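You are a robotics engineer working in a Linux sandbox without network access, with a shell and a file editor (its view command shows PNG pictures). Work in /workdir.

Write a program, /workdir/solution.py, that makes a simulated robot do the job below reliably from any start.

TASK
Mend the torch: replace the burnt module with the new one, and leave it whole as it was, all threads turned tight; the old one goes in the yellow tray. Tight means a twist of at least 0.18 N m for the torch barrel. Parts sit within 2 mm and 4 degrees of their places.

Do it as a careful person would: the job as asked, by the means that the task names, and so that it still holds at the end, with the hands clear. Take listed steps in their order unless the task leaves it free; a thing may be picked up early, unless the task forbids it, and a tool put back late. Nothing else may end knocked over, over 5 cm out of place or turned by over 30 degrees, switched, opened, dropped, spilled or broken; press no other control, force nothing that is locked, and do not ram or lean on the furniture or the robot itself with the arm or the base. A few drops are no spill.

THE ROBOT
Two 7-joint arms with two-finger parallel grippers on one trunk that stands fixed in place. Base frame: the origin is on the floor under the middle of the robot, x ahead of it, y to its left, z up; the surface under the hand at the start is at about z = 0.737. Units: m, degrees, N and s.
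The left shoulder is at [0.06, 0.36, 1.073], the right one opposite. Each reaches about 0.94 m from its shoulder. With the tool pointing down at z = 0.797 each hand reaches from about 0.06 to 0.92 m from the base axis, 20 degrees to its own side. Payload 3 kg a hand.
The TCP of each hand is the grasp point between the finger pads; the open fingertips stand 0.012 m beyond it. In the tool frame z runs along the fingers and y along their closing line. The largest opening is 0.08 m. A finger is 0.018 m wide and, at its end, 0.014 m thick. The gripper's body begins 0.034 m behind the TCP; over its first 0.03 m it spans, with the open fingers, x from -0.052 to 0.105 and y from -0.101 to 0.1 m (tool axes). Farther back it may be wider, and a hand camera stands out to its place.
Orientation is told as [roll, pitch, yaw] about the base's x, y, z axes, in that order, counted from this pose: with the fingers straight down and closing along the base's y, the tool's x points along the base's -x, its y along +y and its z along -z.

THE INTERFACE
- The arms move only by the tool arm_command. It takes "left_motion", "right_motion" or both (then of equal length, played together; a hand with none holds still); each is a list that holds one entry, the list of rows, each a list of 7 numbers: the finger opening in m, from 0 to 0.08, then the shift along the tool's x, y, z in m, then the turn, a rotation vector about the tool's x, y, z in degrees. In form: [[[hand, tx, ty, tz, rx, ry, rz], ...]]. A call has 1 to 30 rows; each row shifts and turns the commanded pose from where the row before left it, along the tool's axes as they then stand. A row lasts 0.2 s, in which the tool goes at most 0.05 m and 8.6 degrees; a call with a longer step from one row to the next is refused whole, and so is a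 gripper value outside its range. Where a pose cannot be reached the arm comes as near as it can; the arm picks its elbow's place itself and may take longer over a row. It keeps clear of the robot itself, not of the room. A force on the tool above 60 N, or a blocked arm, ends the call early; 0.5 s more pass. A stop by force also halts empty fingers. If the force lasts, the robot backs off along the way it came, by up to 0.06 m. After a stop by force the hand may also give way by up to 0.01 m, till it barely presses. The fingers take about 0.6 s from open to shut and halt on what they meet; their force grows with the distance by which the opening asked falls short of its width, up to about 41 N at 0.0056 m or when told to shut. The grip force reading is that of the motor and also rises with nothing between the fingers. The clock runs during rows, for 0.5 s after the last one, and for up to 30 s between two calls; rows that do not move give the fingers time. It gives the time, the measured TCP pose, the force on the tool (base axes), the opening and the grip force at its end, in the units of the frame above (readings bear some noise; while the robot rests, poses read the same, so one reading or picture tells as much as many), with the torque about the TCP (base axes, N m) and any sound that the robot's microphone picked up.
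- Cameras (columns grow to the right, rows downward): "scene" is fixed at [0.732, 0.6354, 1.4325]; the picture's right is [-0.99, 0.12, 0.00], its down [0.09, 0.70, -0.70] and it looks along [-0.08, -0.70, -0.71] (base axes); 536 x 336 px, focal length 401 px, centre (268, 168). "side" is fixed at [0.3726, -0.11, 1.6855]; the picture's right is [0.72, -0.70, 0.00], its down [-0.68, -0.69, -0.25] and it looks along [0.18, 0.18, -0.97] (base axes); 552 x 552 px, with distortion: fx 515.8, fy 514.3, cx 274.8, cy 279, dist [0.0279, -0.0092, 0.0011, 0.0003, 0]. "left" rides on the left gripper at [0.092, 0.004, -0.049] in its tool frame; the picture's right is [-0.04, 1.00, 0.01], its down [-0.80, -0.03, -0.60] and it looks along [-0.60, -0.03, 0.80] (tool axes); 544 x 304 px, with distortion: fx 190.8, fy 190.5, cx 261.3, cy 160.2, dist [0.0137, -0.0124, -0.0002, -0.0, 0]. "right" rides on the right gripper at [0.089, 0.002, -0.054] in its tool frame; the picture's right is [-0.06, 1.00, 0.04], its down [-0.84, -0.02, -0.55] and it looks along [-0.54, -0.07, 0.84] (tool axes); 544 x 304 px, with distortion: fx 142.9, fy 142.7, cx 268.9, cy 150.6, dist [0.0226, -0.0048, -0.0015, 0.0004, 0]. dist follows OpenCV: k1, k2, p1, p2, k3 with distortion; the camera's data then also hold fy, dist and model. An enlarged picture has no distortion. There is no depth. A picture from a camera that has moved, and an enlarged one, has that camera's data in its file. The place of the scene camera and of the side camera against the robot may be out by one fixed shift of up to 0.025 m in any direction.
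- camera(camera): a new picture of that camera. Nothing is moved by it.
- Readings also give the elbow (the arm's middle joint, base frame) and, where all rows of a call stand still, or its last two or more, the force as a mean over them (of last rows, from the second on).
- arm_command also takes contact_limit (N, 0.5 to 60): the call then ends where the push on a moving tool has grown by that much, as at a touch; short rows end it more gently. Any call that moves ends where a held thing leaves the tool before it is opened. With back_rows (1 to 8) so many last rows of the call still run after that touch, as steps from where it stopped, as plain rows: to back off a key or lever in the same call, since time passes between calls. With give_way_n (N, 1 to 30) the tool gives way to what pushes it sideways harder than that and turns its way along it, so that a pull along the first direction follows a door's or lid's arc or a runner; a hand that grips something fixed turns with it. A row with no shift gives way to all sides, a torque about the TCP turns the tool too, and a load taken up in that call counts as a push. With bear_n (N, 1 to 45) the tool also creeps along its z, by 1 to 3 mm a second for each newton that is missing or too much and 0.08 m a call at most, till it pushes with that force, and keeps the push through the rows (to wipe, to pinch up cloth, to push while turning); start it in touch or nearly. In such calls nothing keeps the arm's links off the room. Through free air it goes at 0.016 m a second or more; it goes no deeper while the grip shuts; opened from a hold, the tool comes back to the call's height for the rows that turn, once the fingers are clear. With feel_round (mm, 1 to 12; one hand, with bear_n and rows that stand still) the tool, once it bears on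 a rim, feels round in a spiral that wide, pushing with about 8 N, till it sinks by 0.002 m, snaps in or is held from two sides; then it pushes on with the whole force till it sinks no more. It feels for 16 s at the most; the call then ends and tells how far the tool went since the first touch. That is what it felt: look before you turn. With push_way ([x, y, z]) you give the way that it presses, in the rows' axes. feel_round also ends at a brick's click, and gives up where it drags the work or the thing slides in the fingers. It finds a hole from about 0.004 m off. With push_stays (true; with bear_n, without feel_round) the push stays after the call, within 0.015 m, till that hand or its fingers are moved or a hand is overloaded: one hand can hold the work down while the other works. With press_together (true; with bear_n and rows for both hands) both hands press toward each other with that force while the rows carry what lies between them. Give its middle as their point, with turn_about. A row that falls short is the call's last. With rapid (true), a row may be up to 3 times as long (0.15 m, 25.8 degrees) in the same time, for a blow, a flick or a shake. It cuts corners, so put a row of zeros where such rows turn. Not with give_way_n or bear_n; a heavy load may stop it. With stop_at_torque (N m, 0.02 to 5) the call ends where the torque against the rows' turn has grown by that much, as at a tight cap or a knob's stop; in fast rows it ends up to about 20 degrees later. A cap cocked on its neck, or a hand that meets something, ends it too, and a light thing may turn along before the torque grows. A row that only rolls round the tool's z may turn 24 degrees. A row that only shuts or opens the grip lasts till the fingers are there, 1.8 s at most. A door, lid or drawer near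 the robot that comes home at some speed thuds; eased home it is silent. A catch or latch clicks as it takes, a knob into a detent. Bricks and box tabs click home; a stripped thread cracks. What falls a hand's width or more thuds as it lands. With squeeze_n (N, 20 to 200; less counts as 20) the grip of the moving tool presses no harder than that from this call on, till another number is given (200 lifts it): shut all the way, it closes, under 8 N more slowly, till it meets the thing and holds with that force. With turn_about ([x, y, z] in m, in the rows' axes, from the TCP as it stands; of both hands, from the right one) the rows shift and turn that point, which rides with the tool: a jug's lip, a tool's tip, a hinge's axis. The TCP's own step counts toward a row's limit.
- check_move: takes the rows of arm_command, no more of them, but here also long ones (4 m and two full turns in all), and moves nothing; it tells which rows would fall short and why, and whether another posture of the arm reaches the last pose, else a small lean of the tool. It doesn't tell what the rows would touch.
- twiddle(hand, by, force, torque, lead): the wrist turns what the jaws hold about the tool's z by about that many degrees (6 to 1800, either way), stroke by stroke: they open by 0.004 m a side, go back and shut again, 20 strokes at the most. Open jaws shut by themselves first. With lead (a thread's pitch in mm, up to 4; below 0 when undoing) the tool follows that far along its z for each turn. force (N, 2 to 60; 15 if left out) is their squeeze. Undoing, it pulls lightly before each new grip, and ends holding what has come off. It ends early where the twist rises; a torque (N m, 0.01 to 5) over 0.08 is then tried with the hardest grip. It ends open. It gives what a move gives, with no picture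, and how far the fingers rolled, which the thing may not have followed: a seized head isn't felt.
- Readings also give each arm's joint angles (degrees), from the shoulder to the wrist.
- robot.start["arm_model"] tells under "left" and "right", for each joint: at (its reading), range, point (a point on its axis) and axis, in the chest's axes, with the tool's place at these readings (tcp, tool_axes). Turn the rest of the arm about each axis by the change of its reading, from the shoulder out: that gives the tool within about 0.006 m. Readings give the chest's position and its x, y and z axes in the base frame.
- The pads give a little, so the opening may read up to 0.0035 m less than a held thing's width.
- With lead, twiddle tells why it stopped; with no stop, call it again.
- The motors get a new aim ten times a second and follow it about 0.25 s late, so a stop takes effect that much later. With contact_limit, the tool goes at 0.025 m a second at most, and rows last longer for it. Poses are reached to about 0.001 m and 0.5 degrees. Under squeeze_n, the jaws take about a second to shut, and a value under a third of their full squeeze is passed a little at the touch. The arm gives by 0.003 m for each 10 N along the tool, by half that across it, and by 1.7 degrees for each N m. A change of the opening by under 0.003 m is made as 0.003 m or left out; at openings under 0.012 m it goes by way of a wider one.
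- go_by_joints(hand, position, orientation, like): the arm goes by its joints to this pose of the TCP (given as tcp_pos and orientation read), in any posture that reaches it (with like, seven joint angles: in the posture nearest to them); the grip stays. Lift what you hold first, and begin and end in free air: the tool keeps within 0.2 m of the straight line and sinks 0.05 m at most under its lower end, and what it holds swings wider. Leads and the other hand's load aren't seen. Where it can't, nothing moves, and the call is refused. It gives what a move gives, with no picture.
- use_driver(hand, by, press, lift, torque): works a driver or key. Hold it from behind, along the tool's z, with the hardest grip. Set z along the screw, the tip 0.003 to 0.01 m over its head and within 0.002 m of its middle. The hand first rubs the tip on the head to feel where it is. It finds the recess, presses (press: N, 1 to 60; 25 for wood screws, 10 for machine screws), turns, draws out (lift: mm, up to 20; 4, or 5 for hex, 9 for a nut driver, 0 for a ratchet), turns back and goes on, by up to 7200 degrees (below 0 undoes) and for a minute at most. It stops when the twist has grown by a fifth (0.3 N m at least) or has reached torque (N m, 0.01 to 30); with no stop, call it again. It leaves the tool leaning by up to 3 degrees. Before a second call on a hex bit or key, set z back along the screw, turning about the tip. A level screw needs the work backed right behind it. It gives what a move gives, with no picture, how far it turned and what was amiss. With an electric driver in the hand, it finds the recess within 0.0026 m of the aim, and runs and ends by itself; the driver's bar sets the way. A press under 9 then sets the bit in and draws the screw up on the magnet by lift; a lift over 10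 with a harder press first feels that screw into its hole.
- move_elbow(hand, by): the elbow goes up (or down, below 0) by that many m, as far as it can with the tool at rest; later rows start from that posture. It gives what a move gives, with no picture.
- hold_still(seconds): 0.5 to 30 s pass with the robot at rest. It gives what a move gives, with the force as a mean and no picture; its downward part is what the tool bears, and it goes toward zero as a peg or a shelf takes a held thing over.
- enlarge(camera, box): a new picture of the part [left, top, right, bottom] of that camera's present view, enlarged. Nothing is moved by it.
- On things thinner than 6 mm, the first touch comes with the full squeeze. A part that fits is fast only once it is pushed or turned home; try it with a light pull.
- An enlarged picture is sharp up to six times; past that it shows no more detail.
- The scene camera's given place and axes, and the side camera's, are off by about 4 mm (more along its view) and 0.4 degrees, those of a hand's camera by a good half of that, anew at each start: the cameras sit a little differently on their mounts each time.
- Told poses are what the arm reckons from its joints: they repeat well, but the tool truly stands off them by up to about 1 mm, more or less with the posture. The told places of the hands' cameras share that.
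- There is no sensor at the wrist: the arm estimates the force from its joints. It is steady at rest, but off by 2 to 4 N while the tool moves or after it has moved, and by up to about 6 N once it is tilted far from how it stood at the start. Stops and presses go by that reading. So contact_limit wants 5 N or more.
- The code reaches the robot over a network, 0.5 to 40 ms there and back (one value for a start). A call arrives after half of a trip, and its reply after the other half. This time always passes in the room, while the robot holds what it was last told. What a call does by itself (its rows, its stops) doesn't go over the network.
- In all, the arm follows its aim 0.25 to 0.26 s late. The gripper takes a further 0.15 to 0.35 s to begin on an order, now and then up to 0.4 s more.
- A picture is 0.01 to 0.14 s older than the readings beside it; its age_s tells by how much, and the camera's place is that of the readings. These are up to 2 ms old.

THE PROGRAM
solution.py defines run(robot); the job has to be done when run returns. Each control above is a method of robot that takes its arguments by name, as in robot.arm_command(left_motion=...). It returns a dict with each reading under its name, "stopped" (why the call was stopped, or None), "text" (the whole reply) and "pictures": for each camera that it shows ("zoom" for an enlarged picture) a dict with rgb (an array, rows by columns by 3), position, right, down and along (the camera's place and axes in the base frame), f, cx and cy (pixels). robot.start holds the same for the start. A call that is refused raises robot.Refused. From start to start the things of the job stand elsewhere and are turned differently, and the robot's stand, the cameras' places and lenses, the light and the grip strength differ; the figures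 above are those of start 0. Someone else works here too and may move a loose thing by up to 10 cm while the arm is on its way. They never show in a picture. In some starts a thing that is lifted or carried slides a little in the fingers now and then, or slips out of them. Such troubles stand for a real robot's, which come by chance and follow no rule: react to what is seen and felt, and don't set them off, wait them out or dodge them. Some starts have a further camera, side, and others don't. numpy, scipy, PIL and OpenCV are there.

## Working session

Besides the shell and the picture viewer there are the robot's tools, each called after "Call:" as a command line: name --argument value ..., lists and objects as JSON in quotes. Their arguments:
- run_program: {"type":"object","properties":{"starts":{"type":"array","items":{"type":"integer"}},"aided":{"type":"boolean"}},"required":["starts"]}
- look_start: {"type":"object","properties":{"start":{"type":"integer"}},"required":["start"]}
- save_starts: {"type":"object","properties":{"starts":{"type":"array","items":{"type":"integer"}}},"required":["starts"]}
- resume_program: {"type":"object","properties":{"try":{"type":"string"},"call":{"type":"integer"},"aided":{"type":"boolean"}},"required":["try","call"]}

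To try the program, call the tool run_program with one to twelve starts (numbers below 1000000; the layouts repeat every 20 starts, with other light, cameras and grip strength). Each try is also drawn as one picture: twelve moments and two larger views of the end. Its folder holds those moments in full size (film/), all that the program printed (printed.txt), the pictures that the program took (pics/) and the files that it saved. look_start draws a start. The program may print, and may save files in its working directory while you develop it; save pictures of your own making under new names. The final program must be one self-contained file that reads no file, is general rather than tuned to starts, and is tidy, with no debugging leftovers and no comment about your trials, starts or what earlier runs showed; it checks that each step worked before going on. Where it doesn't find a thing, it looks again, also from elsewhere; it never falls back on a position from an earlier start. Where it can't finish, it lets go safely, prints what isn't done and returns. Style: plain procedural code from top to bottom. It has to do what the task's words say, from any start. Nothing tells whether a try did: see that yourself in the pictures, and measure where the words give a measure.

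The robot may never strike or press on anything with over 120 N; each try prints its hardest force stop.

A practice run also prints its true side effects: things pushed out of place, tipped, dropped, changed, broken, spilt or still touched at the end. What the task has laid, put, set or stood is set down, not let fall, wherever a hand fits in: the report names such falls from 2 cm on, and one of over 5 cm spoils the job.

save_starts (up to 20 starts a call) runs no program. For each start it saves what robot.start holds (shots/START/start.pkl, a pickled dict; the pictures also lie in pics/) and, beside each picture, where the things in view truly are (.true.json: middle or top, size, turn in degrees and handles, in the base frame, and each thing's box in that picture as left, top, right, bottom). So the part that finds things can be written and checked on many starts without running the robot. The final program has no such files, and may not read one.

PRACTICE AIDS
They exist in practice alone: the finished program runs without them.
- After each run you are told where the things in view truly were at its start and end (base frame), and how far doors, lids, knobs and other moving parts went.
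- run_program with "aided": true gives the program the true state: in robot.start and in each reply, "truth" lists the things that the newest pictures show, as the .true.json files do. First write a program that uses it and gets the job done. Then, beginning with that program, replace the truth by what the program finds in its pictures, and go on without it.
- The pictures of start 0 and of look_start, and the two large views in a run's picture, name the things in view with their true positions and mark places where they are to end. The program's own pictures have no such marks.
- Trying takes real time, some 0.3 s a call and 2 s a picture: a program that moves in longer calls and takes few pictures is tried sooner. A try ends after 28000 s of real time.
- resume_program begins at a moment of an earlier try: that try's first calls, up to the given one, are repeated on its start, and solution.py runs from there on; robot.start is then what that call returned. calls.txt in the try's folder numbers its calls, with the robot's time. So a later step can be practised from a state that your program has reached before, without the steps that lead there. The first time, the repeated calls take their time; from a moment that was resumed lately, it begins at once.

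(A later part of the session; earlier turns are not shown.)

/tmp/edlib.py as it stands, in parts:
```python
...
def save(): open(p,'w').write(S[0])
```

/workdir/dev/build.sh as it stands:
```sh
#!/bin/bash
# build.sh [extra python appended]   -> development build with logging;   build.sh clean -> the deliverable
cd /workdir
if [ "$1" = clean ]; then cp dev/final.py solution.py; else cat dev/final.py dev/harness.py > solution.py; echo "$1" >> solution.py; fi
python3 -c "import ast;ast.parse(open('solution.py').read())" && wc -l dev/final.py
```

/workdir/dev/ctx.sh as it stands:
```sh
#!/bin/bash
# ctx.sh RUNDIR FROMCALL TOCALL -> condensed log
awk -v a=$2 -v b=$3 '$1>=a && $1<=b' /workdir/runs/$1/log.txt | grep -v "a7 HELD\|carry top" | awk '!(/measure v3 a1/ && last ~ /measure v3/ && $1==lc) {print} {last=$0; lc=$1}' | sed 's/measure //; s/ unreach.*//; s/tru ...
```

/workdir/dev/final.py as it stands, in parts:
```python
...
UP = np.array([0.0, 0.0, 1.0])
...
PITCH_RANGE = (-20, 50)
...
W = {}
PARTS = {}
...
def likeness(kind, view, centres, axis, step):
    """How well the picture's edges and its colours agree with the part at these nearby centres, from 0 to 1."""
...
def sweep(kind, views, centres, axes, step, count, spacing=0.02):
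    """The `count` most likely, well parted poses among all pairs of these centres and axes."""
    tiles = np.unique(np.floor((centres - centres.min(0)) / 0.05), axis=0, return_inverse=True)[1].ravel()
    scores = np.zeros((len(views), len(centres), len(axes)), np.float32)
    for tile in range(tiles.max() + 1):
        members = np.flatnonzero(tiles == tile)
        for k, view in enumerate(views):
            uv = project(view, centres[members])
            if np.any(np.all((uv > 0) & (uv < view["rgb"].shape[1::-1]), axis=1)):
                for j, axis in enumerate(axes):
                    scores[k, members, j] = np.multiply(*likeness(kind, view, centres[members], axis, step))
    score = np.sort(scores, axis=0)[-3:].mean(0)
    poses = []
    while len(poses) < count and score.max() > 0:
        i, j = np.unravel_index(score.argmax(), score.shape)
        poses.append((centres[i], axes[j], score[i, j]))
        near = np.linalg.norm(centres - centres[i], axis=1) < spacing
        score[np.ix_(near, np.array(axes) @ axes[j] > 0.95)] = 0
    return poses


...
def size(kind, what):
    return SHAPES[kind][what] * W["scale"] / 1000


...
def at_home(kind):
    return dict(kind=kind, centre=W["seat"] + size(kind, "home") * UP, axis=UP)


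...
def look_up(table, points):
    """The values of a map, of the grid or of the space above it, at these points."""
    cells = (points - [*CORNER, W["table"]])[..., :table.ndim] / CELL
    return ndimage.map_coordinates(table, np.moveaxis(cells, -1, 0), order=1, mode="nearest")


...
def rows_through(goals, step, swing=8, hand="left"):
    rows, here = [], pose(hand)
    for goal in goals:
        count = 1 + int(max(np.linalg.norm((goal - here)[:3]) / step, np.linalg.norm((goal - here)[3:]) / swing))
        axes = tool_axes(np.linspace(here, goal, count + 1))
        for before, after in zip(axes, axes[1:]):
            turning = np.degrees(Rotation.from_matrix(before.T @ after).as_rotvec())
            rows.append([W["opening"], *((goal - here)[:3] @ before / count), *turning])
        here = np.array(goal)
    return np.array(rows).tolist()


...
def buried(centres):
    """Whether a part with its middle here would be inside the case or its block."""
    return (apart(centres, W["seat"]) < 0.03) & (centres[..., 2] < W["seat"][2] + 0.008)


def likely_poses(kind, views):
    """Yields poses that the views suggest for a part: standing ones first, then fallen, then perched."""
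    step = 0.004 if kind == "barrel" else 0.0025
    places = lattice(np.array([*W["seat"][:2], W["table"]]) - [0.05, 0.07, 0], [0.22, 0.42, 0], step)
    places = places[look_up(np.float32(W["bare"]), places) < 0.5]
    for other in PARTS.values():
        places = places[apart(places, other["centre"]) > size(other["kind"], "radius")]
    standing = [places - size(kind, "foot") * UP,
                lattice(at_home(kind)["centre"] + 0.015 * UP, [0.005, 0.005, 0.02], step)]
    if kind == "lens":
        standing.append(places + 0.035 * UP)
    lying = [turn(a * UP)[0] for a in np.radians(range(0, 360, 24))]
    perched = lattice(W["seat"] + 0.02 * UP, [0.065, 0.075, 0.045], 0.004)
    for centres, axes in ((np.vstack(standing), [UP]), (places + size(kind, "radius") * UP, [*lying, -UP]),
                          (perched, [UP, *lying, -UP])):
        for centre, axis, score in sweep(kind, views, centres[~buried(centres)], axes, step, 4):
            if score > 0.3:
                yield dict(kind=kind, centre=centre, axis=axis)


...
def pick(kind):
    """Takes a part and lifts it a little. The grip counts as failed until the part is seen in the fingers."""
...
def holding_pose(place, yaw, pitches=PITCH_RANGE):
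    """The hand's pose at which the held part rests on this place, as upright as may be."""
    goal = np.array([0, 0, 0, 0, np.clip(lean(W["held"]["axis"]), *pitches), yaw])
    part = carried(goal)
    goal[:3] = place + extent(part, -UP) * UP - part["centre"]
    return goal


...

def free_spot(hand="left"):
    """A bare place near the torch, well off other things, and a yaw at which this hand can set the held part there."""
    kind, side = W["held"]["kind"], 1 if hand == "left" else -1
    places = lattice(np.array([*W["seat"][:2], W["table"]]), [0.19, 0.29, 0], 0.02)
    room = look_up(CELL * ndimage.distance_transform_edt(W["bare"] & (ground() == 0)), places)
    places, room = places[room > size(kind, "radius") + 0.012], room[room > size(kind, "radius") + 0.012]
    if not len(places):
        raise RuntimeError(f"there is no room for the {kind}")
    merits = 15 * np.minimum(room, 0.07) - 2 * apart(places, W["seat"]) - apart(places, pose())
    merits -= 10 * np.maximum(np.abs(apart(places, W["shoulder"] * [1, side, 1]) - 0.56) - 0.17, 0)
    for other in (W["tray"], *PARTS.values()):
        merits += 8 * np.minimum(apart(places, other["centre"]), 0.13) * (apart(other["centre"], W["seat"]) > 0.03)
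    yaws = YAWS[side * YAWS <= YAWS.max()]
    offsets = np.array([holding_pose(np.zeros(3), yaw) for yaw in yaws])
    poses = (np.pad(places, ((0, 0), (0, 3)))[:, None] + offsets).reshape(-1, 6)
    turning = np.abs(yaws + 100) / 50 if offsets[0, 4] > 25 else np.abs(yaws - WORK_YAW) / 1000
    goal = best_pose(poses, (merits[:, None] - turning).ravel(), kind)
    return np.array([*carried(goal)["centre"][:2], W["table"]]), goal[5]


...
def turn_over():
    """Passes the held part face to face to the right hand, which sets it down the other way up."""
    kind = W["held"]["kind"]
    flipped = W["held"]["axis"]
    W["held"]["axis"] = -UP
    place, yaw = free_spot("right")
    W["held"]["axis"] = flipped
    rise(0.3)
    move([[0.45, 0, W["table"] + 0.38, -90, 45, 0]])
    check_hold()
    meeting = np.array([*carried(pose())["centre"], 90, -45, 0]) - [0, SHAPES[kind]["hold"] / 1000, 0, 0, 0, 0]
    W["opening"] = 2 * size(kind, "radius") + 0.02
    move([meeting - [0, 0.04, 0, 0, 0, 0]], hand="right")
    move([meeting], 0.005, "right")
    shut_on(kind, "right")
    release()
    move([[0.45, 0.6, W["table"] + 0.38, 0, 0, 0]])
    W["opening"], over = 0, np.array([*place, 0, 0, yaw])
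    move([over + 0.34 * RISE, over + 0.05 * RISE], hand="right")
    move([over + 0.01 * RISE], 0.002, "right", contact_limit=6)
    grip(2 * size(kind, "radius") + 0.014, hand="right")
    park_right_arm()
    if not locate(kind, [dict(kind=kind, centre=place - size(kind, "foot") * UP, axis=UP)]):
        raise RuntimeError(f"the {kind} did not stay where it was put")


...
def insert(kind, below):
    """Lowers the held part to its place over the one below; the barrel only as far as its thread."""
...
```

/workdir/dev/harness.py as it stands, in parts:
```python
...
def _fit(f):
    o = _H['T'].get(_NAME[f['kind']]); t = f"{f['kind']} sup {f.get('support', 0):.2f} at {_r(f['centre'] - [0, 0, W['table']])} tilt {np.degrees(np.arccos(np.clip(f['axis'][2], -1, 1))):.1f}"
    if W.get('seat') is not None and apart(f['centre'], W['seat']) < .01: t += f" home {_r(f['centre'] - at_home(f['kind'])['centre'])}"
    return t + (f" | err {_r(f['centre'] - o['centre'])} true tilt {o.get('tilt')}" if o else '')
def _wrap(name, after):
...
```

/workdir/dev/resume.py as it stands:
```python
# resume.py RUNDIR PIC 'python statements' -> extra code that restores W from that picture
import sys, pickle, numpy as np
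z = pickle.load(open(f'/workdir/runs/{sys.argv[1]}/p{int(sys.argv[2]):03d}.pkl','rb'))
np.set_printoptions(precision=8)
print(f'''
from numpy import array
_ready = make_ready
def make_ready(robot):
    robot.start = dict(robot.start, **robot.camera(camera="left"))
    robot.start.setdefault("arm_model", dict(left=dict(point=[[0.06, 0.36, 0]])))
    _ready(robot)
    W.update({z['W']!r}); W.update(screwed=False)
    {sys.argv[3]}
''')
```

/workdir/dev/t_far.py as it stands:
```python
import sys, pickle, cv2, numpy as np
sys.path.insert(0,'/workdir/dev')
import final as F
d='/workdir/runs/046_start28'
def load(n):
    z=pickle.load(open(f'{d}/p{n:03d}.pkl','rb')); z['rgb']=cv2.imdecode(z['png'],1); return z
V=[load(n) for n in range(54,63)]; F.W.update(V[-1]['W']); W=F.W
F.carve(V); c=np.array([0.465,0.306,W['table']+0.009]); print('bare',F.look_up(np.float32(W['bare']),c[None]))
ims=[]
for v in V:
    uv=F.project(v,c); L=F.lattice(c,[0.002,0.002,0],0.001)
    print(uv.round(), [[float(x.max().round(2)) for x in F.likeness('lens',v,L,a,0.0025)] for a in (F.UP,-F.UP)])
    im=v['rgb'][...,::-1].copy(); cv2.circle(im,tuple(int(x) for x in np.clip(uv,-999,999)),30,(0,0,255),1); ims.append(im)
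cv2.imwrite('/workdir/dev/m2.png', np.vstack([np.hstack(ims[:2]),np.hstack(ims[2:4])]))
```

View /workdir/dev/m2.png

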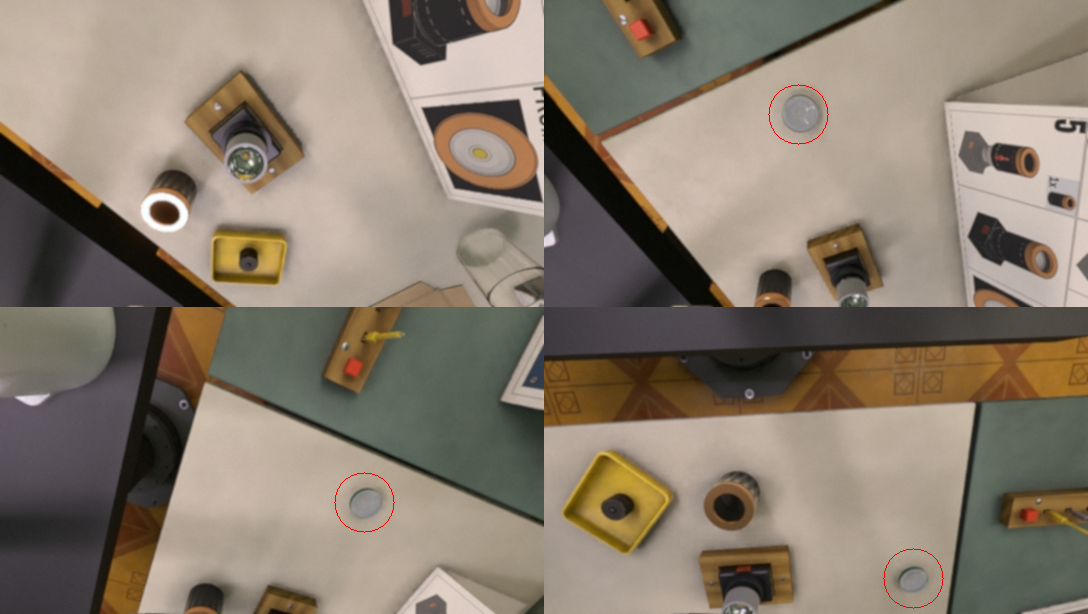

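```bash
cd /workdir; python3 - <<'E'
import sys
sys.path.insert(0,'/workdir/dev'); from edlib import *
rep('''        count = 1 + int(max(np.linalg.norm((goal - here)[:3]) / step, np.linalg.norm((goal - here)[3:]) / swing))
''','''        roll, pitch, yaw = np.abs(goal - here)[3:]
        count = 1 + int(max(np.linalg.norm((goal - here)[:3]) / step, np.hypot(roll + yaw, pitch) / swing))
''',1)
rep('''def free_spot(hand="left"):''','''def free_spot(hand="left", pitches=PITCH_RANGE):''',1)
rep('''holding_pose(np.zeros(3), yaw) for yaw in yaws''','''holding_pose(np.zeros(3), yaw, pitches) for yaw in yaws''',1)
rep('''    flipped = W["held"]["axis"]
    W["held"]["axis"] = -UP
    place, yaw = free_spot("right")
    W["held"]["axis"] = flipped
''','''    place, yaw = free_spot("right", (0, 0))
''',1)
rep('''    """Yields poses that the views suggest for a part: standing ones first, then fallen, then perched."""
''','''    """Yields poses that the views suggest for a part: standing ones first, then fallen, then perched.

    A small thing that is alone on the table needs only a faint likeness."""
''',1)
rep('''    for centres, axes in ((np.vstack(standing), [UP]), (places + size(kind, "radius") * UP, [*lying, -UP]),
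                          (perched, [UP, *lying, -UP])):
        for centre, axis, score in sweep(kind, views, centres[~buried(centres)], axes, step, 4):
            if score > 0.3:
''','''    labels, _ = ndimage.label(~W["bare"])
    alone = standing[0][look_up(np.float32(np.bincount(labels.ravel())[labels] < 200), places) > 0.5]
    for centres, axes, least in ((np.vstack(standing), [UP], 0.3), (alone, [UP], 0.15),
                                 (places + size(kind, "radius") * UP, [*lying, -UP], 0.3),
                                 (perched, [UP, *lying, -UP], 0.3)):
        for centre, axis, score in sweep(kind, views, centres[~buried(centres)], axes, step, 4):
            if score > least:
''',1)
rep('''    """The `count` most likely, well parted poses among all pairs of these centres and axes."""
''','''    """The `count` most likely, well parted poses among all pairs of these centres and axes."""
    if not len(centres):
        return []
''',1)
save()
E
cat >> dev/t_far.py <<'E'
import itertools
for g in itertools.islice(F.likely_poses('lens',V),6): print((g['centre']*1000).round(), g['axis'])
E
python3 dev/t_far.py | tail -6
dev/build.sh "$(python3 dev/resume.py 044_start28 105 'W.update(discarded=True)')"; grep -n "" runs/046_start28/calls.txt | sed -n '540,556p' | tr '\n' ';'
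```

```text
[443.  73. 841.] [0. 0. 1.]
[323.  71. 782.] [0. 0. 1.]
[445.  73. 861.] [0. 0. 1.]
[325.  68. 756.] [0. 0. 1.]
[325.  68. 756.] [0. 0. 1.]
[335.  86. 756.] [0. 0. 1.]
1176 dev/final.py
540:540 760.6 s arm_command;541:541 760.6 s enlarge;542:542 761.2 s check_move;543:543 761.2 s check_move;544:544 763.5 s arm_command;545:545 764.2 s arm_command;546:546 764.8 s check_move;547:547 764.8 s check_move;548:548 769.9 s arm_command;549:549 773.9 s arm_command;550:550 775.0 s arm_command;551:551 776.3 s arm_command;552:552 778.9 s arm_command;553:553 778.9 s check_move;554:554 780.0 s arm_command;555:555 780.7 s arm_command;556:556 781.4 s arm_command;
```

Call:
resume_program --try "runs/044_start28" --call 397 --aided true

```text
start 28: the program ran to its end; ended at 1060 s after 260 calls; force stops 0; side effects: none; picture: runs/047_start28/film.png
truly, at the start (base frame, m): new module middle [0.431, -0.017, 0.76], turned 180.0 degrees; torch reflector middle [0.442, 0.073, 0.823], turned -89.0 degrees; torch lens middle [0.442, 0.073, 0.84], turned -89.0 degrees; torch barrel middle [0.442, 0.073, 0.819], turned -89.0 degrees; burnt module middle [0.442, 0.073, 0.804], turned -89.0 degrees; yellow tray top [0.327, -0.07, 0.751], turned -44.0 degrees; tumbler middle [0.612, -0.284, 0.793], turned -13.0 degrees; flat brown box right lid wing middle [0.547, -0.404, 0.748], turned to 0.0 degrees (shut 90.0, open 0.0); flat brown box lid flap middle [0.438, -0.314, 0.748], turned to 0.0 degrees (shut 90.0, open 0.0); red lock peg middle [0.363, 0.436, 0.768], turned -89.0 degrees; leaflet middle [0.709, 0.043, 0.879], turned -92.0 degrees; flat brown box lid middle [0.439, -0.408, 0.748], turned to 0.0 degrees (shut 90.0, open 0.0); flat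 brown box right back ear middle [0.558, -0.505, 0.748], turned to 0.0 degrees (shut 90.0, open 0.0); torch case middle [0.442, 0.073, 0.776], turned -89.0 degrees; flat brown box back wall middle [0.44, -0.506, 0.748], turned to -0.0 degrees (shut 90.0, open 0.0); flat brown box left lid wing middle [0.33, -0.406, 0.748], turned to 0.0 degrees (shut 90.0, open 0.0)
truly, at the end (base frame, m): new module middle [0.443, 0.073, 0.804], turned -103.0 degrees; torch reflector middle [0.443, 0.074, 0.823], turned -46.0 degrees; torch lens middle [0.443, 0.074, 0.84], turned 76.0 degrees; torch barrel middle [0.442, 0.073, 0.819], turned 50.0 degrees; burnt module middle [0.329, -0.07, 0.764], turned -20.0 degrees; yellow tray top [0.327, -0.07, 0.751], turned -44.0 degrees; torch case middle [0.442, 0.073, 0.776], turned -88.0 degrees; leaflet middle [0.709, 0.043, 0.879], turned -92.0 degrees; yellow tray middle [0.327, -0.07, 0.757], turned -44.0 degrees; red bundle middle [0.365, -0.863, 0.76], turned -85.0 degrees; flat brown box inner wall middle [0.444, -0.762, 0.748], turned to 0.0 degrees (shut 90.0, open 0.0); flat brown box wall top middle [0.443, -0.737, 0.748], turned to -0.0 degrees (shut 90.0, open 0.0); flat brown box left front ear middle [0.325, -0.716, 0.748], turned to -0.0 degrees (shut 90.0, open 0.0); flat brown box front wall middle [0.443, -0.712, 0.748], turned to -0.0 degrees (shut 90.0, open 0.0); green bundle middle [0.515, -0.866, 0.76], turned -94.0 degrees; flat brown box left side middle [0.323, -0.611, 0.748], turned to 0.0 degrees (shut 90.0, open 0.0)
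truly, parts that move: flat brown box right lid wing turns from 90 (shut) to 0 (open) degrees: 0 at the start, 0 to 0 on the way, 0 at the end; flat brown box lid flap turns from 90 (shut) to 0 (open) degrees: 0 at the start, 0 to 0 on the way, 0 at the end; flat brown box lid turns from 90 (shut) to 0 (open) degrees: 0 at the start, 0 to 0 on the way, 0 at the end; flat brown box right back ear turns from 90 (shut) to 0 (open) degrees: 0 at the start, 0 to 0 on the way, 0 at the end; flat brown box back wall turns from 90 (shut) to 0 (open) degrees: -0 at the start, -0 to -0 on the way, -0 at the end; flat brown box left lid wing turns from 90 (shut) to 0 (open) degrees: 0 at the start, 0 to 0 on the way, 0 at the end; flat brown box left back ear turns from 90 (shut) to 0 (open) degrees: 0 at the start, 0 to 0 on the way, 0 at the end; flat brown box left side turns from 90 (shut) to 0 (open) degrees: 0 at the start, 0 to 0 on the way, 0 at the end
Trouble: the arm fell short of its goal
Trouble: the arm fell short of its goal
Trouble: the arm fell short of its goal
The torch is mended and the burnt module is in the tray.
```

```bash
cd /workdir; cp dev/final.py dev/final_v7.py; grep "best_pose\|PRINT\|lower\|lens sup\|STOP\|SOUND" runs/047_start28/log.txt | sed 's/measure //; s/ unreach.*//; s/true tilt/tt/' | cut -c1-5,13-130 | grep -v " a7 "; sed -i "s/^import itertools/import itertools; F.PARTS.update({k:dict(kind=k,centre=np.array(c),axis=F.UP) for k,c in (('barrel',[.323,.073,.777]),('burnt module',[.329,-.07,.764]))})/" dev/t_far.py; python3 dev/t_far.py | tail -6
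```

```text
   4 p000 PRINT Trouble: the arm fell short of its goal
   6 p000 PRINT Trouble: the arm fell short of its goal
   7 p000 PRINT Trouble: the arm fell short of its goal
  95 p033 v3 a1 lens sup 0.44 at [428.4 245.3 8.7] tilt 0.8 | err [0.4 0.3 -0.5] tt 180 
  95 p033 v3 a300 lens sup 0.63 at [428.4 245.3 8.7] tilt 179.5 | err [0.4 0.3 -0.5] tt 180 (5s)
  95 p033 v3 a1 lens sup 0.45 at [428.4 245.3 8.7] tilt 0.8 | err [0.4 0.3 -0.5] tt 180 
 123 p042 best_pose reflector [297.0 -206.0 19.0] [0.0 0.0 -45.0]
 136 p045 best_pose reflector [443.0 73.0 82.0] [0.0 0.0 -20.0]
 142 p046 lower high -0.3 F [-1.2, 1.4, -0.3] 
 153 p049 best_pose lens [428.0 245.0 18.0] [0.0 0.0 -50.0]
 155 p050 v1 a1 lens sup 0.65 at [428.4 244.8 8.3] tilt 179.7 | err [0.4 -0.2 -0.9] tt 180 
 157 p051 v1 a1 lens sup 0.65 at [427.8 245.2 9.0] tilt 179.8 | err [-0.2 0.2 -0.2] tt 180 
 161 p052 v1 a1 HELD lens sup 0.61 at [427.8 244.5 37.8] tilt 179.7 | err [-0.2 -0.5 -0.5] tt 180 
 163 p052 best_pose lens [322.0 234.0 19.0] [0.0 0.0 -20.0]
 166 p053 v1 a1 HELD lens sup 0.57 at [449.5 -13.5 380.1] tilt 89.9 | err [0.5 -0.5 -0.1] tt 90 
 183 p056 v3 a1 lens sup 0.59 at [322.5 236.7 10.3] tilt 0.3 | err [0.5 -0.3 1.1] tt 0 
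 183 p056 v3 a300 lens sup 0.59 at [322.5 236.7 10.3] tilt 0.3 | err [0.5 -0.3 1.1] tt 0 (5s)
 183 p056 v3 a1 lens sup 0.44 at [322.5 236.7 10.3] tilt 179.9 | err [0.5 -0.3 1.1] tt 0 
 185 p056 best_pose lens [322.0 237.0 19.0] [0.0 0.0 -40.0]
 187 p057 v1 a1 lens sup 0.66 at [322.9 236.4 9.7] tilt 0.1 | err [0.9 -0.6 0.4] tt 0 
 189 p058 v1 a1 lens sup 0.62 at [322.0 236.6 10.8] tilt 0.2 | err [0.0 -0.4 1.5] tt 0 
 193 p059 v1 a1 HELD lens sup 0.60 at [322.3 235.6 39.4] tilt 0.1 | err [0.3 -0.4 1.2] tt 0 
 195 p059 best_pose lens [442.0 74.0 104.0] [0.0 -0.0 0.0]
 198 p060 v1 a1 HELD lens sup 0.55 at [444.0 74.7 114.7] tilt 0.3 home [1.0 1.5 20.3] | err [1.0 -0.3 1.5] tt 0 
 201 p060 lower high -0.2 F [-2.3, 1.7, 0.2] 
 210 p063 v3 a1 lens sup 0.56 at [441.4 73.4 94.5] tilt 0.7 home [-1.5 0.2 0.1] | err [0.4 0.4 1.3] tt 0 
 210 p063 v3 a300 lens sup 0.56 at [441.4 73.4 94.5] tilt 0.7 home [-1.5 0.2 0.1] | err [0.4 0.4 1.3] tt 0 (4s)
 210 p063 v3 a1 lens sup 0.49 at [441.4 73.4 94.6] tilt 179.7 home [-1.5 0.3 0.2] | err [0.4 0.4 1.4] tt 0 
 212 p063 best_pose barrel [323.0 73.0 46.0] [0.0 0.0 -60.0]
 224 p066 best_pose barrel [443.0 74.0 88.0] [0.0 -0.0 0.0]
 231 p068 lower high 43.1 F [-1.0, 1.6, 0.8] 
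 238 p069 lower high 5.6 F [-1.3, 0.8, 0.3] 
 258 p072 PRINT The torch is mended and the burnt module is in the tray.
[443.  73. 841.] [0. 0. 1.]
[445.  73. 861.] [0. 0. 1.]
[465. 308. 756.] [0. 0. 1.]
[328.  41. 756.] [0. 0. 1.]
[343. 103. 756.] [0. 0. 1.]
[288.  61. 756.] [0. 0. 1.]
```

```bash
cd /workdir; for d in runs/0{33,37,40,41,43,44}_start*; do echo -n "$(basename $d | sed 's/_start/:/') $(grep 'lower high' $d/log.txt | awk '{printf "%s ", $6}')| "; done; echo; dev/ctx.sh 047_start28 226 238 | cut -c1-150; echo; dev/ctx.sh 044_start27 140 300 | grep -v "sweep\|a300\|elbow" | cut -c1-130 | head -30
```

```text
033:43 0.5 0.9 -0.0 -0.2 0.0 5.1 | 033:45 0.5 0.7 0.5 0.1 0.0 6.0 | 033:46 1.0 1.0 0.7 0.4 -0.0 5.5 | 033:47 0.1 32.3 | 033:48 0.3 0.0 -0.3 0.6 -0.1 6.4 | 033:49 -2.2 -2.6 -2.2 -0.4 -0.1 5.5 | 033:50 -0.3 -0.9 0.2 0.0 0.4 8.4 | 033:51 -0.6 -0.3 -0.4 -0.4 -0.2 7.3 | 037:52 0.7 | 037:53 -1.0 -0.3 -0.3 0.4 0.2 6.6 | 037:54 0.4 0.3 0.4 5.1 -0.2 4.5 | 037:55 -0.3 -0.4 -0.8 -0.4 -0.8 5.7 | 037:56 0.5 0.5 0.2 0.1 -0.2 4.6 | 037:57 0.5 -0.2 -1.9 0.1 0.2 7.2 | 037:58 -1.3 -1.3 -1.4 -0.2 12.0 12.3 11.8 12.1 12.3 | 037:59 -2.5 -2.2 -2.0 -0.5 -0.5 7.5 | 037:60 -1.3 -0.9 -0.6 0.2 0.0 6.6 | 037:61 -0.1 0.1 0.6 0.2 -0.0 6.8 | 040:56 0.5 1.1 0.6 -0.1 0.3 4.8 | 040:57 0.4 0.3 -0.2 -0.2 -0.1 6.7 | 040:61 0.2 0.3 0.1 0.1 -0.4 6.9 | 040:62 -0.2 0.4 -0.1 0.4 0.2 5.9 | 040:63 0.4 0.5 0.0 -0.1 -0.5 6.4 | 040:64 0.5 0.5 0.8 -0.1 -0.1 5.8 | 040:65 0.8 0.3 0.0 0.3 0.0 6.7 | 040:66 0.8 0.5 0.8 -0.1 -0.0 5.5 | 041:67 -0.3 -0.4 0.2 -0.1 0.3 6.6 | 041:68 0.2 -0.3 -0.6 0.0 -0.6 5.4 | 041:69 -1.9 -2.5 -1.7 -0.3 -0.4 5.7 | 041:70 -0.8 -0.1 -0.2 0.0 0.2 7.9 | 041:71 -0.8 -0.6 -0.3 5.9 -0.2 7.8 | 041:72 0.5 0.1 1.1 -0.1 -0.8 5.4 | 041:73 | 041:74 0.4 0.7 -0.3 -0.5 -0.0 4.9 | 041:75 -0.2 -0.2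 -0.7 1.0 0.3 7.1 | 041:76 0.8 1.1 0.3 0.8 0.6 5.2 | 041:77 -0.4 -1.1 -1.8 -0.2 -0.3 6.9 | 041:78 -0.2 -0.8 -1.3 -0.0 0.4 6.0 | 043:70 -0.0 -0.2 -0.3 0.1 -0.3 7.8 | 043:72 0.1 -0.2 0.5 -0.0 0.2 6.1 | 043:73 -0.1 -0.4 0.4 0.0 -0.4 7.3 | 043:75 -0.3 0.1 -0.6 0.6 0.1 6.1 | 044:19 -2.0 -2.7 -1.9 -2.2 -2.2 0.2 -0.0 7.1 | 044:24 0.6 1.0 1.1 0.2 0.8 6.7 | 044:27 0.1 -0.6 0.2 -0.3 -0.8 -0.4 7.0 | 044:28 0.8 0.8 -0.0 0.6 0.0 | 044:3 0.0 -0.1 -0.2 0.1 -0.1 5.7 | 044:47 -0.1 -0.1 0.2 -0.1 -0.5 6.4 | 044:52 0.9 0.5 0.8 -0.3 0.0 6.1 | 044:58 -1.4 -1.0 -0.8 -0.7 -0.9 5.3 | 044:63 0.1 0.0 -0.0 0.3 -0.4 6.2 | 044:73 -0.3 -0.7 0.2 -0.2 0.2 5.9 | 
 227 p067 v1 a1 HELD barrel sup 0.79 at [443.8 72.9 149.0] tilt 0.4 home [0.8 -0.3 76.5] | err [0.8 -0.1 0.8] tt 0 
 227 p067 check_hold in hand [0.2 -0.2 15.5] lean 0.0 
 231 p068 v1 a1 HELD barrel sup 0.74 at [442.5 72.5 115.8] tilt 0.4 home [-0.5 -0.7 43.3] | err [0.5 -0.5 0.6] tt 0 
 231 p068 check_hold in hand [0.3 -0.4 15.2] lean 0.1 
 231 p068 lower high 43.1 F [-1.0, 1.6, 0.8] 
 234 p069 v1 a1 HELD barrel sup 0.79 at [444.0 72.8 149.4] tilt 0.4 home [1.0 -0.4 76.8] | err [1.0 -0.2 0.1] tt 0 
 234 p069 check_hold in hand [0.0 -0.2 15.4] lean 0.1 
 238 p069 lower high 5.6 F [-1.3, 0.8, 0.3] 

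 144 p030 shut_on barrel dw -0.7 
 145 p030 roll_to (-135,) stop False F 0 -0 M -0.04 B -105.0 0 C 0 
 146 p030 roll_to (15,) stop False F 3 -0 M -0.09 B 45.0 0 C 0 
 155 p035 case_follows False 
 156 p036 v1 a1 HELD barrel sup 0.88 at [683.8 92.1 120.8] tilt 0.3 home [-1.1 -0.5 43.3] | err [0.8 1.1 0.4] tt 0 
 156 p036 check_hold in hand [0.1 -0.1 10.9] lean -0.2 
 158 p036 best_pose barrel [565.0 53.0 43.0] [0.0 -0.0 -40.0]
 161 p037 v1 a1 HELD barrel sup 0.91 at [564.8 52.1 57.4] tilt 0.1 | err [0.8 0.1 1.0] tt 0 
 161 p037 check_hold in hand [0.0 0.4 10.8] lean -0.1 
 165 p037 lower high 0.1 F [-2.4, 0.2, -1.2] 
 175 p040 v3 a1 barrel sup 0.80 at [564.7 52.5 32.8] tilt 0.1 | err [0.7 0.5 1.4] tt 0 
 177 p040 best_pose optics [685.0 93.0 84.0] [0.0 0.0 5.0]
 180 p041 v1 a1 optics sup 0.82 at [684.4 91.7 82.6] tilt 0.4 home [-0.5 -0.9 0.5] | err [0.4 0.7 1.2] tt 0 
 182 p042 v1 a1 optics sup 0.82 at [684.2 91.7 82.4] tilt 0.2 home [-0.7 -0.9 0.3] | err [0.2 0.7 1.0] tt 0 
 183 p042 shut_on optics dw -1.1 
 185 p043 v1 a1 HELD optics sup 0.72 at [684.7 92.3 100.1] tilt 0.5 home [-0.2 -0.3 18.0] | err [0.7 1.3 18.7] tt 0 
 185 p043 check_hold in hand [-0.9 -0.2 14.0] lean -0.2 
 187 p043 best_pose optics [644.0 273.0 29.0] [0.0 -0.0 0.0]
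 190 p044 v1 a1 HELD optics sup 0.71 at [644.8 272.5 40.6] tilt 0.3 | err [-39.2 181.5 -40.8] tt 0 
 190 p044 check_hold in hand [-0.4 -0.2 13.6] lean -0.3 
 191 p044 PRINT Trouble: the optics met nothing to stand on
 194 p044 best_pose optics [644.0 273.0 54.0] [0.0 -0.0 0.0]
 229 p053 find_tray {'centre': array([ 0.555, -0.09 ]), 'yaw': 0, 'support': (0.9376025206982488)} true [[0.554, -0.093, 0.758], 8
 237 p056 v3 a1 new module sup 0.76 at [645.5 -106.8 15.5] tilt 0.3 | err [1.5 0.2 1.1] tt 0 
 247 p059 v3 a1 barrel sup 0.77 at [564.8 52.6 32.2] tilt 0.2 | err [0.8 0.6 0.8] tt 0 
 254 p062 v3 a1 optics sup 0.15 at [684.4 91.8 73.9] tilt 0.3 home [-0.5 -0.7 -8.2] | err [0.4 0.8 -7.5] tt 0 
 261 p065 v3 a1 optics sup 0.14 at [683.7 92.1 109.2] tilt 2.5 home [-1.2 -0.5 27.1] | err [-0.3 1.1 27.8] tt 0 
 270 p068 v3 a1 optics sup 0.15 at [643.5 265.1 3.3] tilt 1.6 | err [-40.5 174.1 -78.1] tt 0 
 278 p071 v3 a1 optics sup 0.15 at [653.3 271.3 10.7] tilt 1.3 | err [-30.7 180.3 -70.7] tt 0 
 285 p074 v3 a1 optics sup 0.11 at [754.6 409.5 10.8] tilt 93.1 | err [70.6 318.5 -70.6] tt 0 
```

```bash
cd /workdir; cat > dev/p_flip.py <<'E'
_ca = clear_away
_S = dict(done=False)
def clear_away(kinds):
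    if not _S['done']:
        _S['done'] = True; del PARTS['optics']; PARTS.update(lens=at_home('lens'), reflector=at_home('reflector'))
        pick('lens'); turn_over(); del PARTS['lens']; raise RuntimeError('STAGED: lens turned upside down')
    _ca(kinds)
E
dev/build.sh "$(cat dev/p_flip.py)"
```

```text
1176 dev/final.py
```

Call:
run_program --starts '[7,12,10,17]' --aided true

```text
start 7: the program ran to its end; ended at 2981 s after 1734 calls; force stops 0; side effects: none; picture: runs/048_start7/film.png
truly, at the start (base frame, m): new module middle [0.644, -0.107, 0.762], turned 35.0 degrees; torch reflector middle [0.684, 0.092, 0.829], turned -97.0 degrees; torch lens middle [0.684, 0.091, 0.847], turned -97.0 degrees; torch barrel middle [0.684, 0.091, 0.824], turned -97.0 degrees; burnt module middle [0.684, 0.092, 0.809], turned -97.0 degrees; yellow tray top [0.554, -0.093, 0.751], turned 86.0 degrees; tumbler middle [0.558, 0.177, 0.793], turned 6.0 degrees; wire middle [0.652, 0.491, 0.838], turned to 0.0 degrees (shut 0.0, open 80.0); wire middle [0.655, 0.519, 0.838], turned to 0.0 degrees (shut 0.0, open 80.0); red lock peg middle [0.652, 0.463, 0.768], turned -97.0 degrees; yellow tray middle [0.554, -0.093, 0.758], turned 86.0 degrees; torch case middle [0.684, 0.091, 0.778], turned -97.0 degrees; flat brown box lid flap middle [0.629, -0.292, 0.748], turned to 0.0 degrees (shut 90.0, open 0.0); thick yellow wire middle [0.654, 0.491, 0.777], turned -97.0 degrees; wire middle [0.659, 0.546, 0.838], turned to 0.0 degrees (shut 0.0, open 80.0); flat brown box left lid wing middle [0.511, -0.369, 0.748], turned to 0.0 degrees (shut 90.0, open 0.0)
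truly, at the end (base frame, m): new module middle [0.644, -0.107, 0.762], turned 35.0 degrees; torch reflector middle [0.685, 0.092, 0.829], turned -96.0 degrees; torch lens middle [0.939, 0.262, 0.756], turned 124.0 degrees; torch barrel middle [0.563, 0.051, 0.779], turned -9.0 degrees; burnt module middle [0.684, 0.092, 0.809], turned -96.0 degrees; yellow tray top [0.554, -0.093, 0.751], turned 86.0 degrees; torch case middle [0.684, 0.092, 0.778], turned -96.0 degrees; leaflet middle [0.851, 0.03, 0.879], turned -91.0 degrees; tumbler middle [0.558, 0.177, 0.793], turned 6.0 degrees; red bundle middle [0.487, -0.827, 0.76], turned -93.0 degrees; flat brown box left front ear middle [0.466, -0.676, 0.748], turned to -0.0 degrees (shut 90.0, open 0.0); yellow tray middle [0.554, -0.093, 0.758], turned 86.0 degrees; blue bundle middle [0.482, -0.907, 0.761], turned -23.0 degrees; flat brown box inner wall middle [0.578, -0.736, 0.748], turned to 0.0 degrees (shut 90.0, open 0.0); flat brown box wall top middle [0.58, -0.712, 0.748], turned to -0.0 degrees (shut 90.0, open 0.0); wire middle [0.652, 0.491, 0.838], turned to 0.0 degrees (shut 0.0, open 80.0)
truly, parts that move: wire turns from 0 (shut) to 80 (open) degrees: 0 at the start, 0 to 0 on the way, 0 at the end; wire turns from 0 (shut) to 80 (open) degrees: 0 at the start, 0 to 0 on the way, 0 at the end; flat brown box lid flap turns from 90 (shut) to 0 (open) degrees: 0 at the start, 0 to 0 on the way, 0 at the end; wire turns from 0 (shut) to 80 (open) degrees: 0 at the start, 0 to 0 on the way, 0 at the end; flat brown box left lid wing turns from 90 (shut) to 0 (open) degrees: 0 at the start, 0 to 0 on the way, 0 at the end; wire turns from 0 (shut) to 80 (open) degrees: 0 at the start, 0 to 0 on the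 way, 0 at the end; wire turns from 0 (shut) to 80 (open) degrees: -0 at the start, -0 to -0 on the way, -0 at the end; wire turns from 0 (shut) to 80 (open) degrees: -0 at the start, -0 to -0 on the way, -0 at the end
Trouble: the arm fell short of its goal
Trouble: it found no way there; nothing moved
Trouble: the lens was not found
Trouble: the lens was not found
Trouble: the lens was not found
Trouble: the lens was not found
Trouble: the lens was not found
Trouble: the lens was not found
Trouble: the lens was not found
Trouble: the lens was not found
Trouble: the lens was not found
Not done: the torch is not closed tight over the new module.
Not done: the new module was not seen in its place.
Not done: the reflector was not seen in its place.
Not done: the lens was not seen in its place.
Not done: the burnt module was not seen in the tray.

start 12: the program ran to its end; ended at 1010 s after 626 calls; force stops 0; side effects: none; picture: runs/048_start12/film.png
truly, at the start (base frame, m): new module middle [0.288, 0.059, 0.745], turned 120.0 degrees; torch reflector middle [0.445, 0.007, 0.805], turned -90.0 degrees; torch lens middle [0.445, 0.007, 0.821], turned -90.0 degrees; torch barrel middle [0.445, 0.007, 0.801], turned -90.0 degrees; yellow tray top [0.492, -0.102, 0.736], turned -175.0 degrees; green tea tin middle [0.746, 0.379, 0.787], turned 143.0 degrees; leaflet middle [0.675, -0.016, 0.865], turned -93.0 degrees; torch case middle [0.445, 0.007, 0.76], turned -90.0 degrees; yellow tray middle [0.492, -0.102, 0.744], turned -175.0 degrees; red lock peg middle [0.369, 0.373, 0.753], turned -90.0 degrees; thick yellow wire middle [0.369, 0.401, 0.762], turned -90.0 degrees; flat brown box right lid wing middle [0.545, -0.47, 0.734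], turned to 0.0 degrees (shut 90.0, open 0.0); flat brown box lid flap middle [0.436, -0.38, 0.734], turned to 0.0 degrees (shut 90.0, open 0.0); thick grey wire middle [0.369, 0.428, 0.762], turned -90.0 degrees; thick orange wire middle [0.369, 0.456, 0.762], turned -90.0 degrees; thick black wire middle [0.369, 0.483, 0.762], turned -90.0 degrees
truly, at the end (base frame, m): new module middle [0.444, 0.007, 0.787], turned 160.0 degrees; torch reflector middle [0.444, 0.008, 0.805], turned 144.0 degrees; torch lens middle [0.444, 0.008, 0.821], turned 172.0 degrees; torch barrel middle [0.445, 0.007, 0.801], turned -16.0 degrees; burnt module middle [0.494, -0.105, 0.75], turned 180.0 degrees; yellow tray top [0.492, -0.102, 0.736], turned -175.0 degrees; torch case middle [0.445, 0.007, 0.76], turned -89.0 degrees; leaflet middle [0.675, -0.016, 0.865], turned -93.0 degrees; yellow tray middle [0.492, -0.102, 0.744], turned -175.0 degrees; flat brown box front wall middle [0.437, -0.778, 0.734], turned to -0.0 degrees (shut 90.0, open 0.0); flat brown box left front ear middle [0.319, -0.78, 0.734], turned to -0.0 degrees (shut 90.0, open 0.0); flat brown box wall top middle [0.437, -0.803, 0.734], turned to -0.0 degrees (shut 90.0, open 0.0); flat brown box middle [0.437, -0.675, 0.734], turned 0.0 degrees; flat brown box inner wall middle [0.438, -0.827, 0.734], turned to 0.0 degrees (shut 90.0, open 0.0); flat brown box left side middle [0.319, -0.675, 0.734], turned to 0.0 degrees (shut 90.0, open 0.0); red bundle middle [0.358, -0.928, 0.745], turned -86.0 degrees
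truly, parts that move: flat brown box right lid wing turns from 90 (shut) to 0 (open) degrees: 0 at the start, 0 to 0 on the way, 0 at the end; flat brown box lid flap turns from 90 (shut) to 0 (open) degrees: 0 at the start, 0 to 0 on the way, 0 at the end; flat brown box front wall turns from 90 (shut) to 0 (open) degrees: -0 at the start, -0 to -0 on the way, -0 at the end; flat brown box left front ear turns from 90 (shut) to 0 (open) degrees: -0 at the start, -0 to -0 on the way, -0 at the end; flat brown box wall top turns from 90 (shut) to 0 (open) degrees: -0 at the start, -0 to -0 on the way, -0 at the end; flat brown box inner wall turns from 90 (shut) to 0 (open) degrees: 0 at the start, 0 to 0 on the way, 0 at the end; flat brown box left side turns from 90 (shut) to 0 (open) degrees: 0 at the start, 0 to 0 on the way, 0 at the end; flat brown box right front ear turns from 90 (shut) to 0 (open) degrees: -0 at the start, -0 to -0 on the way, -0 at the end
Trouble: STAGED: lens turned upside down
Trouble: stopped in row 6 (left hand): the held thing left the tool; the comman
The torch is mended and the burnt module is in the tray.

start 10: the program ran to its end; ended at 1066 s after 601 calls; force stops 0; side effects: none; picture: runs/048_start10/film.png
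truly, at the start (base frame, m): new module middle [0.567, 0.014, 0.754], turned -46.0 degrees; torch reflector middle [0.505, 0.154, 0.821], turned -84.0 degrees; torch lens middle [0.505, 0.154, 0.839], turned -84.0 degrees; torch barrel middle [0.505, 0.154, 0.816], turned -84.0 degrees; burnt module middle [0.505, 0.154, 0.801], turned -84.0 degrees; yellow tray top [0.403, 0.05, 0.743], turned 27.0 degrees; tumbler middle [0.475, 0.347, 0.785], turned -75.0 degrees; tea jar middle [0.576, -0.152, 0.79], turned -15.0 degrees; red lock peg middle [0.392, 0.513, 0.759], turned -84.0 degrees; thick yellow wire middle [0.39, 0.54, 0.767], turned -84.0 degrees; thick grey wire middle [0.387, 0.566, 0.767], turned -84.0 degrees; leaflet middle [0.737, 0.077, 0.872], turned -76.0 degrees; thick orange wire middle [0.384, 0.592, 0.767], turned -84.0 degrees; torch case middle [0.505, 0.154, 0.77], turned -84.0 degrees; flat brown box lid flap middle [0.535, -0.232, 0.74], turned to 0.0 degrees (shut 90.0, open 0.0); flat brown box right lid wing middle [0.652, -0.311, 0.74], turned to 0.0 degrees (shut 90.0, open 0.0)
truly, at the end (base frame, m): new module middle [0.505, 0.153, 0.801], turned -62.0 degrees; torch reflector middle [0.505, 0.153, 0.821], turned -85.0 degrees; torch lens middle [0.505, 0.153, 0.839], turned -154.0 degrees; torch barrel middle [0.505, 0.154, 0.816], turned 119.0 degrees; burnt module middle [0.401, 0.049, 0.758], turned 62.0 degrees; yellow tray top [0.403, 0.05, 0.743], turned 27.0 degrees; torch case middle [0.505, 0.154, 0.77], turned -84.0 degrees; leaflet middle [0.737, 0.077, 0.872], turned -76.0 degrees; yellow tray middle [0.403, 0.05, 0.75], turned 27.0 degrees; tumbler middle [0.475, 0.347, 0.785], turned -75.0 degrees; red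 bundle middle [0.513, -0.785, 0.752], turned -80.0 degrees; flat brown box left front ear middle [0.46, -0.642, 0.74], turned to -0.0 degrees (shut 90.0, open 0.0); tea jar middle [0.576, -0.152, 0.79], turned -15.0 degrees; blue bundle middle [0.526, -0.864, 0.752], turned -87.0 degrees
truly, parts that move: flat brown box lid flap turns from 90 (shut) to 0 (open) degrees: 0 at the start, 0 to 0 on the way, 0 at the end; flat brown box right lid wing turns from 90 (shut) to 0 (open) degrees: 0 at the start, 0 to 0 on the way, 0 at the end; flat brown box left front ear turns from 90 (shut) to 0 (open) degrees: -0 at the start, -0 to -0 on the way, -0 at the end; flat brown box inner wall turns from 90 (shut) to 0 (open) degrees: 0 at the start, 0 to 0 on the way, 0 at the end; flat brown box lid turns from 90 (shut) to 0 (open) degrees: 0 at the start, 0 to 0 on the way, 0 at the end; flat brown box left lid wing turns from 90 (shut) to 0 (open) degrees: 0 at the start, 0 to 0 on the way, 0 at the end; wire turns from 0 (shut) to 80 (open) degrees: -0 at the start, -0 to -0 on the way, -0 at the end; wire turns from 0 (shut) to 80 (open) degrees: 0 at the start, 0 to 0 on the way, 0 at the end
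Trouble: STAGED: lens turned upside down
The torch is mended and the burnt module is in the tray.

start 17: the program ran to its end; ended at 630 s after 417 calls; force stops 0; side effects: hl lens was dropped, not set down; picture: runs/048_start17/film.png
truly, at the start (base frame, m): new module middle [0.464, 0.151, 0.748], turned -140.0 degrees; torch reflector middle [0.448, 0.061, 0.813], turned -83.0 degrees; torch lens middle [0.448, 0.061, 0.831], turned -83.0 degrees; torch barrel middle [0.448, 0.061, 0.809], turned -83.0 degrees; yellow tray top [0.418, -0.147, 0.738], turned 146.0 degrees; tea jar middle [0.628, -0.246, 0.785], turned -93.0 degrees; leaflet middle [0.687, 0.122, 0.867], turned -75.0 degrees; green vacuum flask middle [0.464, 0.455, 0.849], turned -142.0 degrees; torch case middle [0.448, 0.061, 0.764], turned -83.0 degrees; yellow tray middle [0.418, -0.147, 0.744], turned 146.0 degrees; flat brown box lid flap middle [0.482, -0.325, 0.735], turned to 0.0 degrees (shut 90.0, open 0.0); flat brown box right lid wing middle [0.601, -0.402, 0.735], turned to 0.0 degrees (shut 90.0, open 0.0); red lock peg middle [0.331, 0.416, 0.755], turned -83.0 degrees; thick yellow wire middle [0.329, 0.443, 0.764], turned -83.0 degrees; flat brown box lid middle [0.493, -0.418, 0.735], turned to 0.0 degrees (shut 90.0, open 0.0); flat brown box left lid wing middle [0.385, -0.427, 0.735], turned to 0.0 degrees (shut 90.0, open 0.0)
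truly, at the end (base frame, m): new module middle [0.448, 0.061, 0.794], turned -76.0 degrees; torch reflector middle [0.448, 0.062, 0.813], turned -78.0 degrees; torch lens middle [0.448, 0.062, 0.831], turned -67.0 degrees; torch barrel middle [0.448, 0.061, 0.809], turned -81.0 degrees; burnt module middle [0.42, -0.146, 0.752], turned -29.0 degrees; yellow tray top [0.418, -0.147, 0.738], turned 146.0 degrees; torch case middle [0.448, 0.061, 0.764], turned -83.0 degrees; leaflet middle [0.687, 0.122, 0.867], turned -75.0 degrees; yellow tray middle [0.418, -0.147, 0.744], turned 146.0 degrees; flat brown box left front ear middle [0.411, -0.736, 0.735], turned to -0.0 degrees (shut 90.0, open 0.0); flat brown box left side middle [0.399, -0.631, 0.735], turned to 0.0 degrees (shut 90.0, open 0.0); red bundle middle [0.466, -0.878, 0.747], turned -79.0 degrees; flat brown box wall top middle [0.531, -0.745, 0.735], turned to -0.0 degrees (shut 90.0, open 0.0); flat brown box front wall middle [0.528, -0.72, 0.735], turned to -0.0 degrees (shut 90.0, open 0.0); flat brown box inner wall middle [0.534, -0.769, 0.735], turned to 0.0 degrees (shut 90.0, open 0.0); flat brown box middle [0.516, -0.618, 0.735], turned 7.0 degrees
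truly, parts that move: flat brown box lid flap turns from 90 (shut) to 0 (open) degrees: 0 at the start, 0 to 0 on the way, 0 at the end; flat brown box right lid wing turns from 90 (shut) to 0 (open) degrees: 0 at the start, 0 to 0 on the way, 0 at the end; flat brown box lid turns from 90 (shut) to 0 (open) degrees: 0 at the start, 0 to 0 on the way, 0 at the end; flat brown box left lid wing turns from 90 (shut) to 0 (open) degrees: 0 at the start, 0 to 0 on the way, 0 at the end; flat brown box left side turns from 90 (shut) to 0 (open) degrees: 0 at the start, 0 to 0 on the way, 0 at the end; wire turns from 0 (shut) to 80 (open) degrees: -0 at the start, -0 to -0 on the way, -0 at the end; wire turns from 0 (shut) to 80 (open) degrees: -0 at the start, -0 to -0 on the way, -0 at the end; wire turns from 0 (shut) to 80 (open) degrees: 0 at the start, 0 to 0 on the way, 0 at the end
Trouble: stopped in row 6 (left hand): the held thing left the tool; the comman
The torch is mended and the burnt module is in the tray.
```

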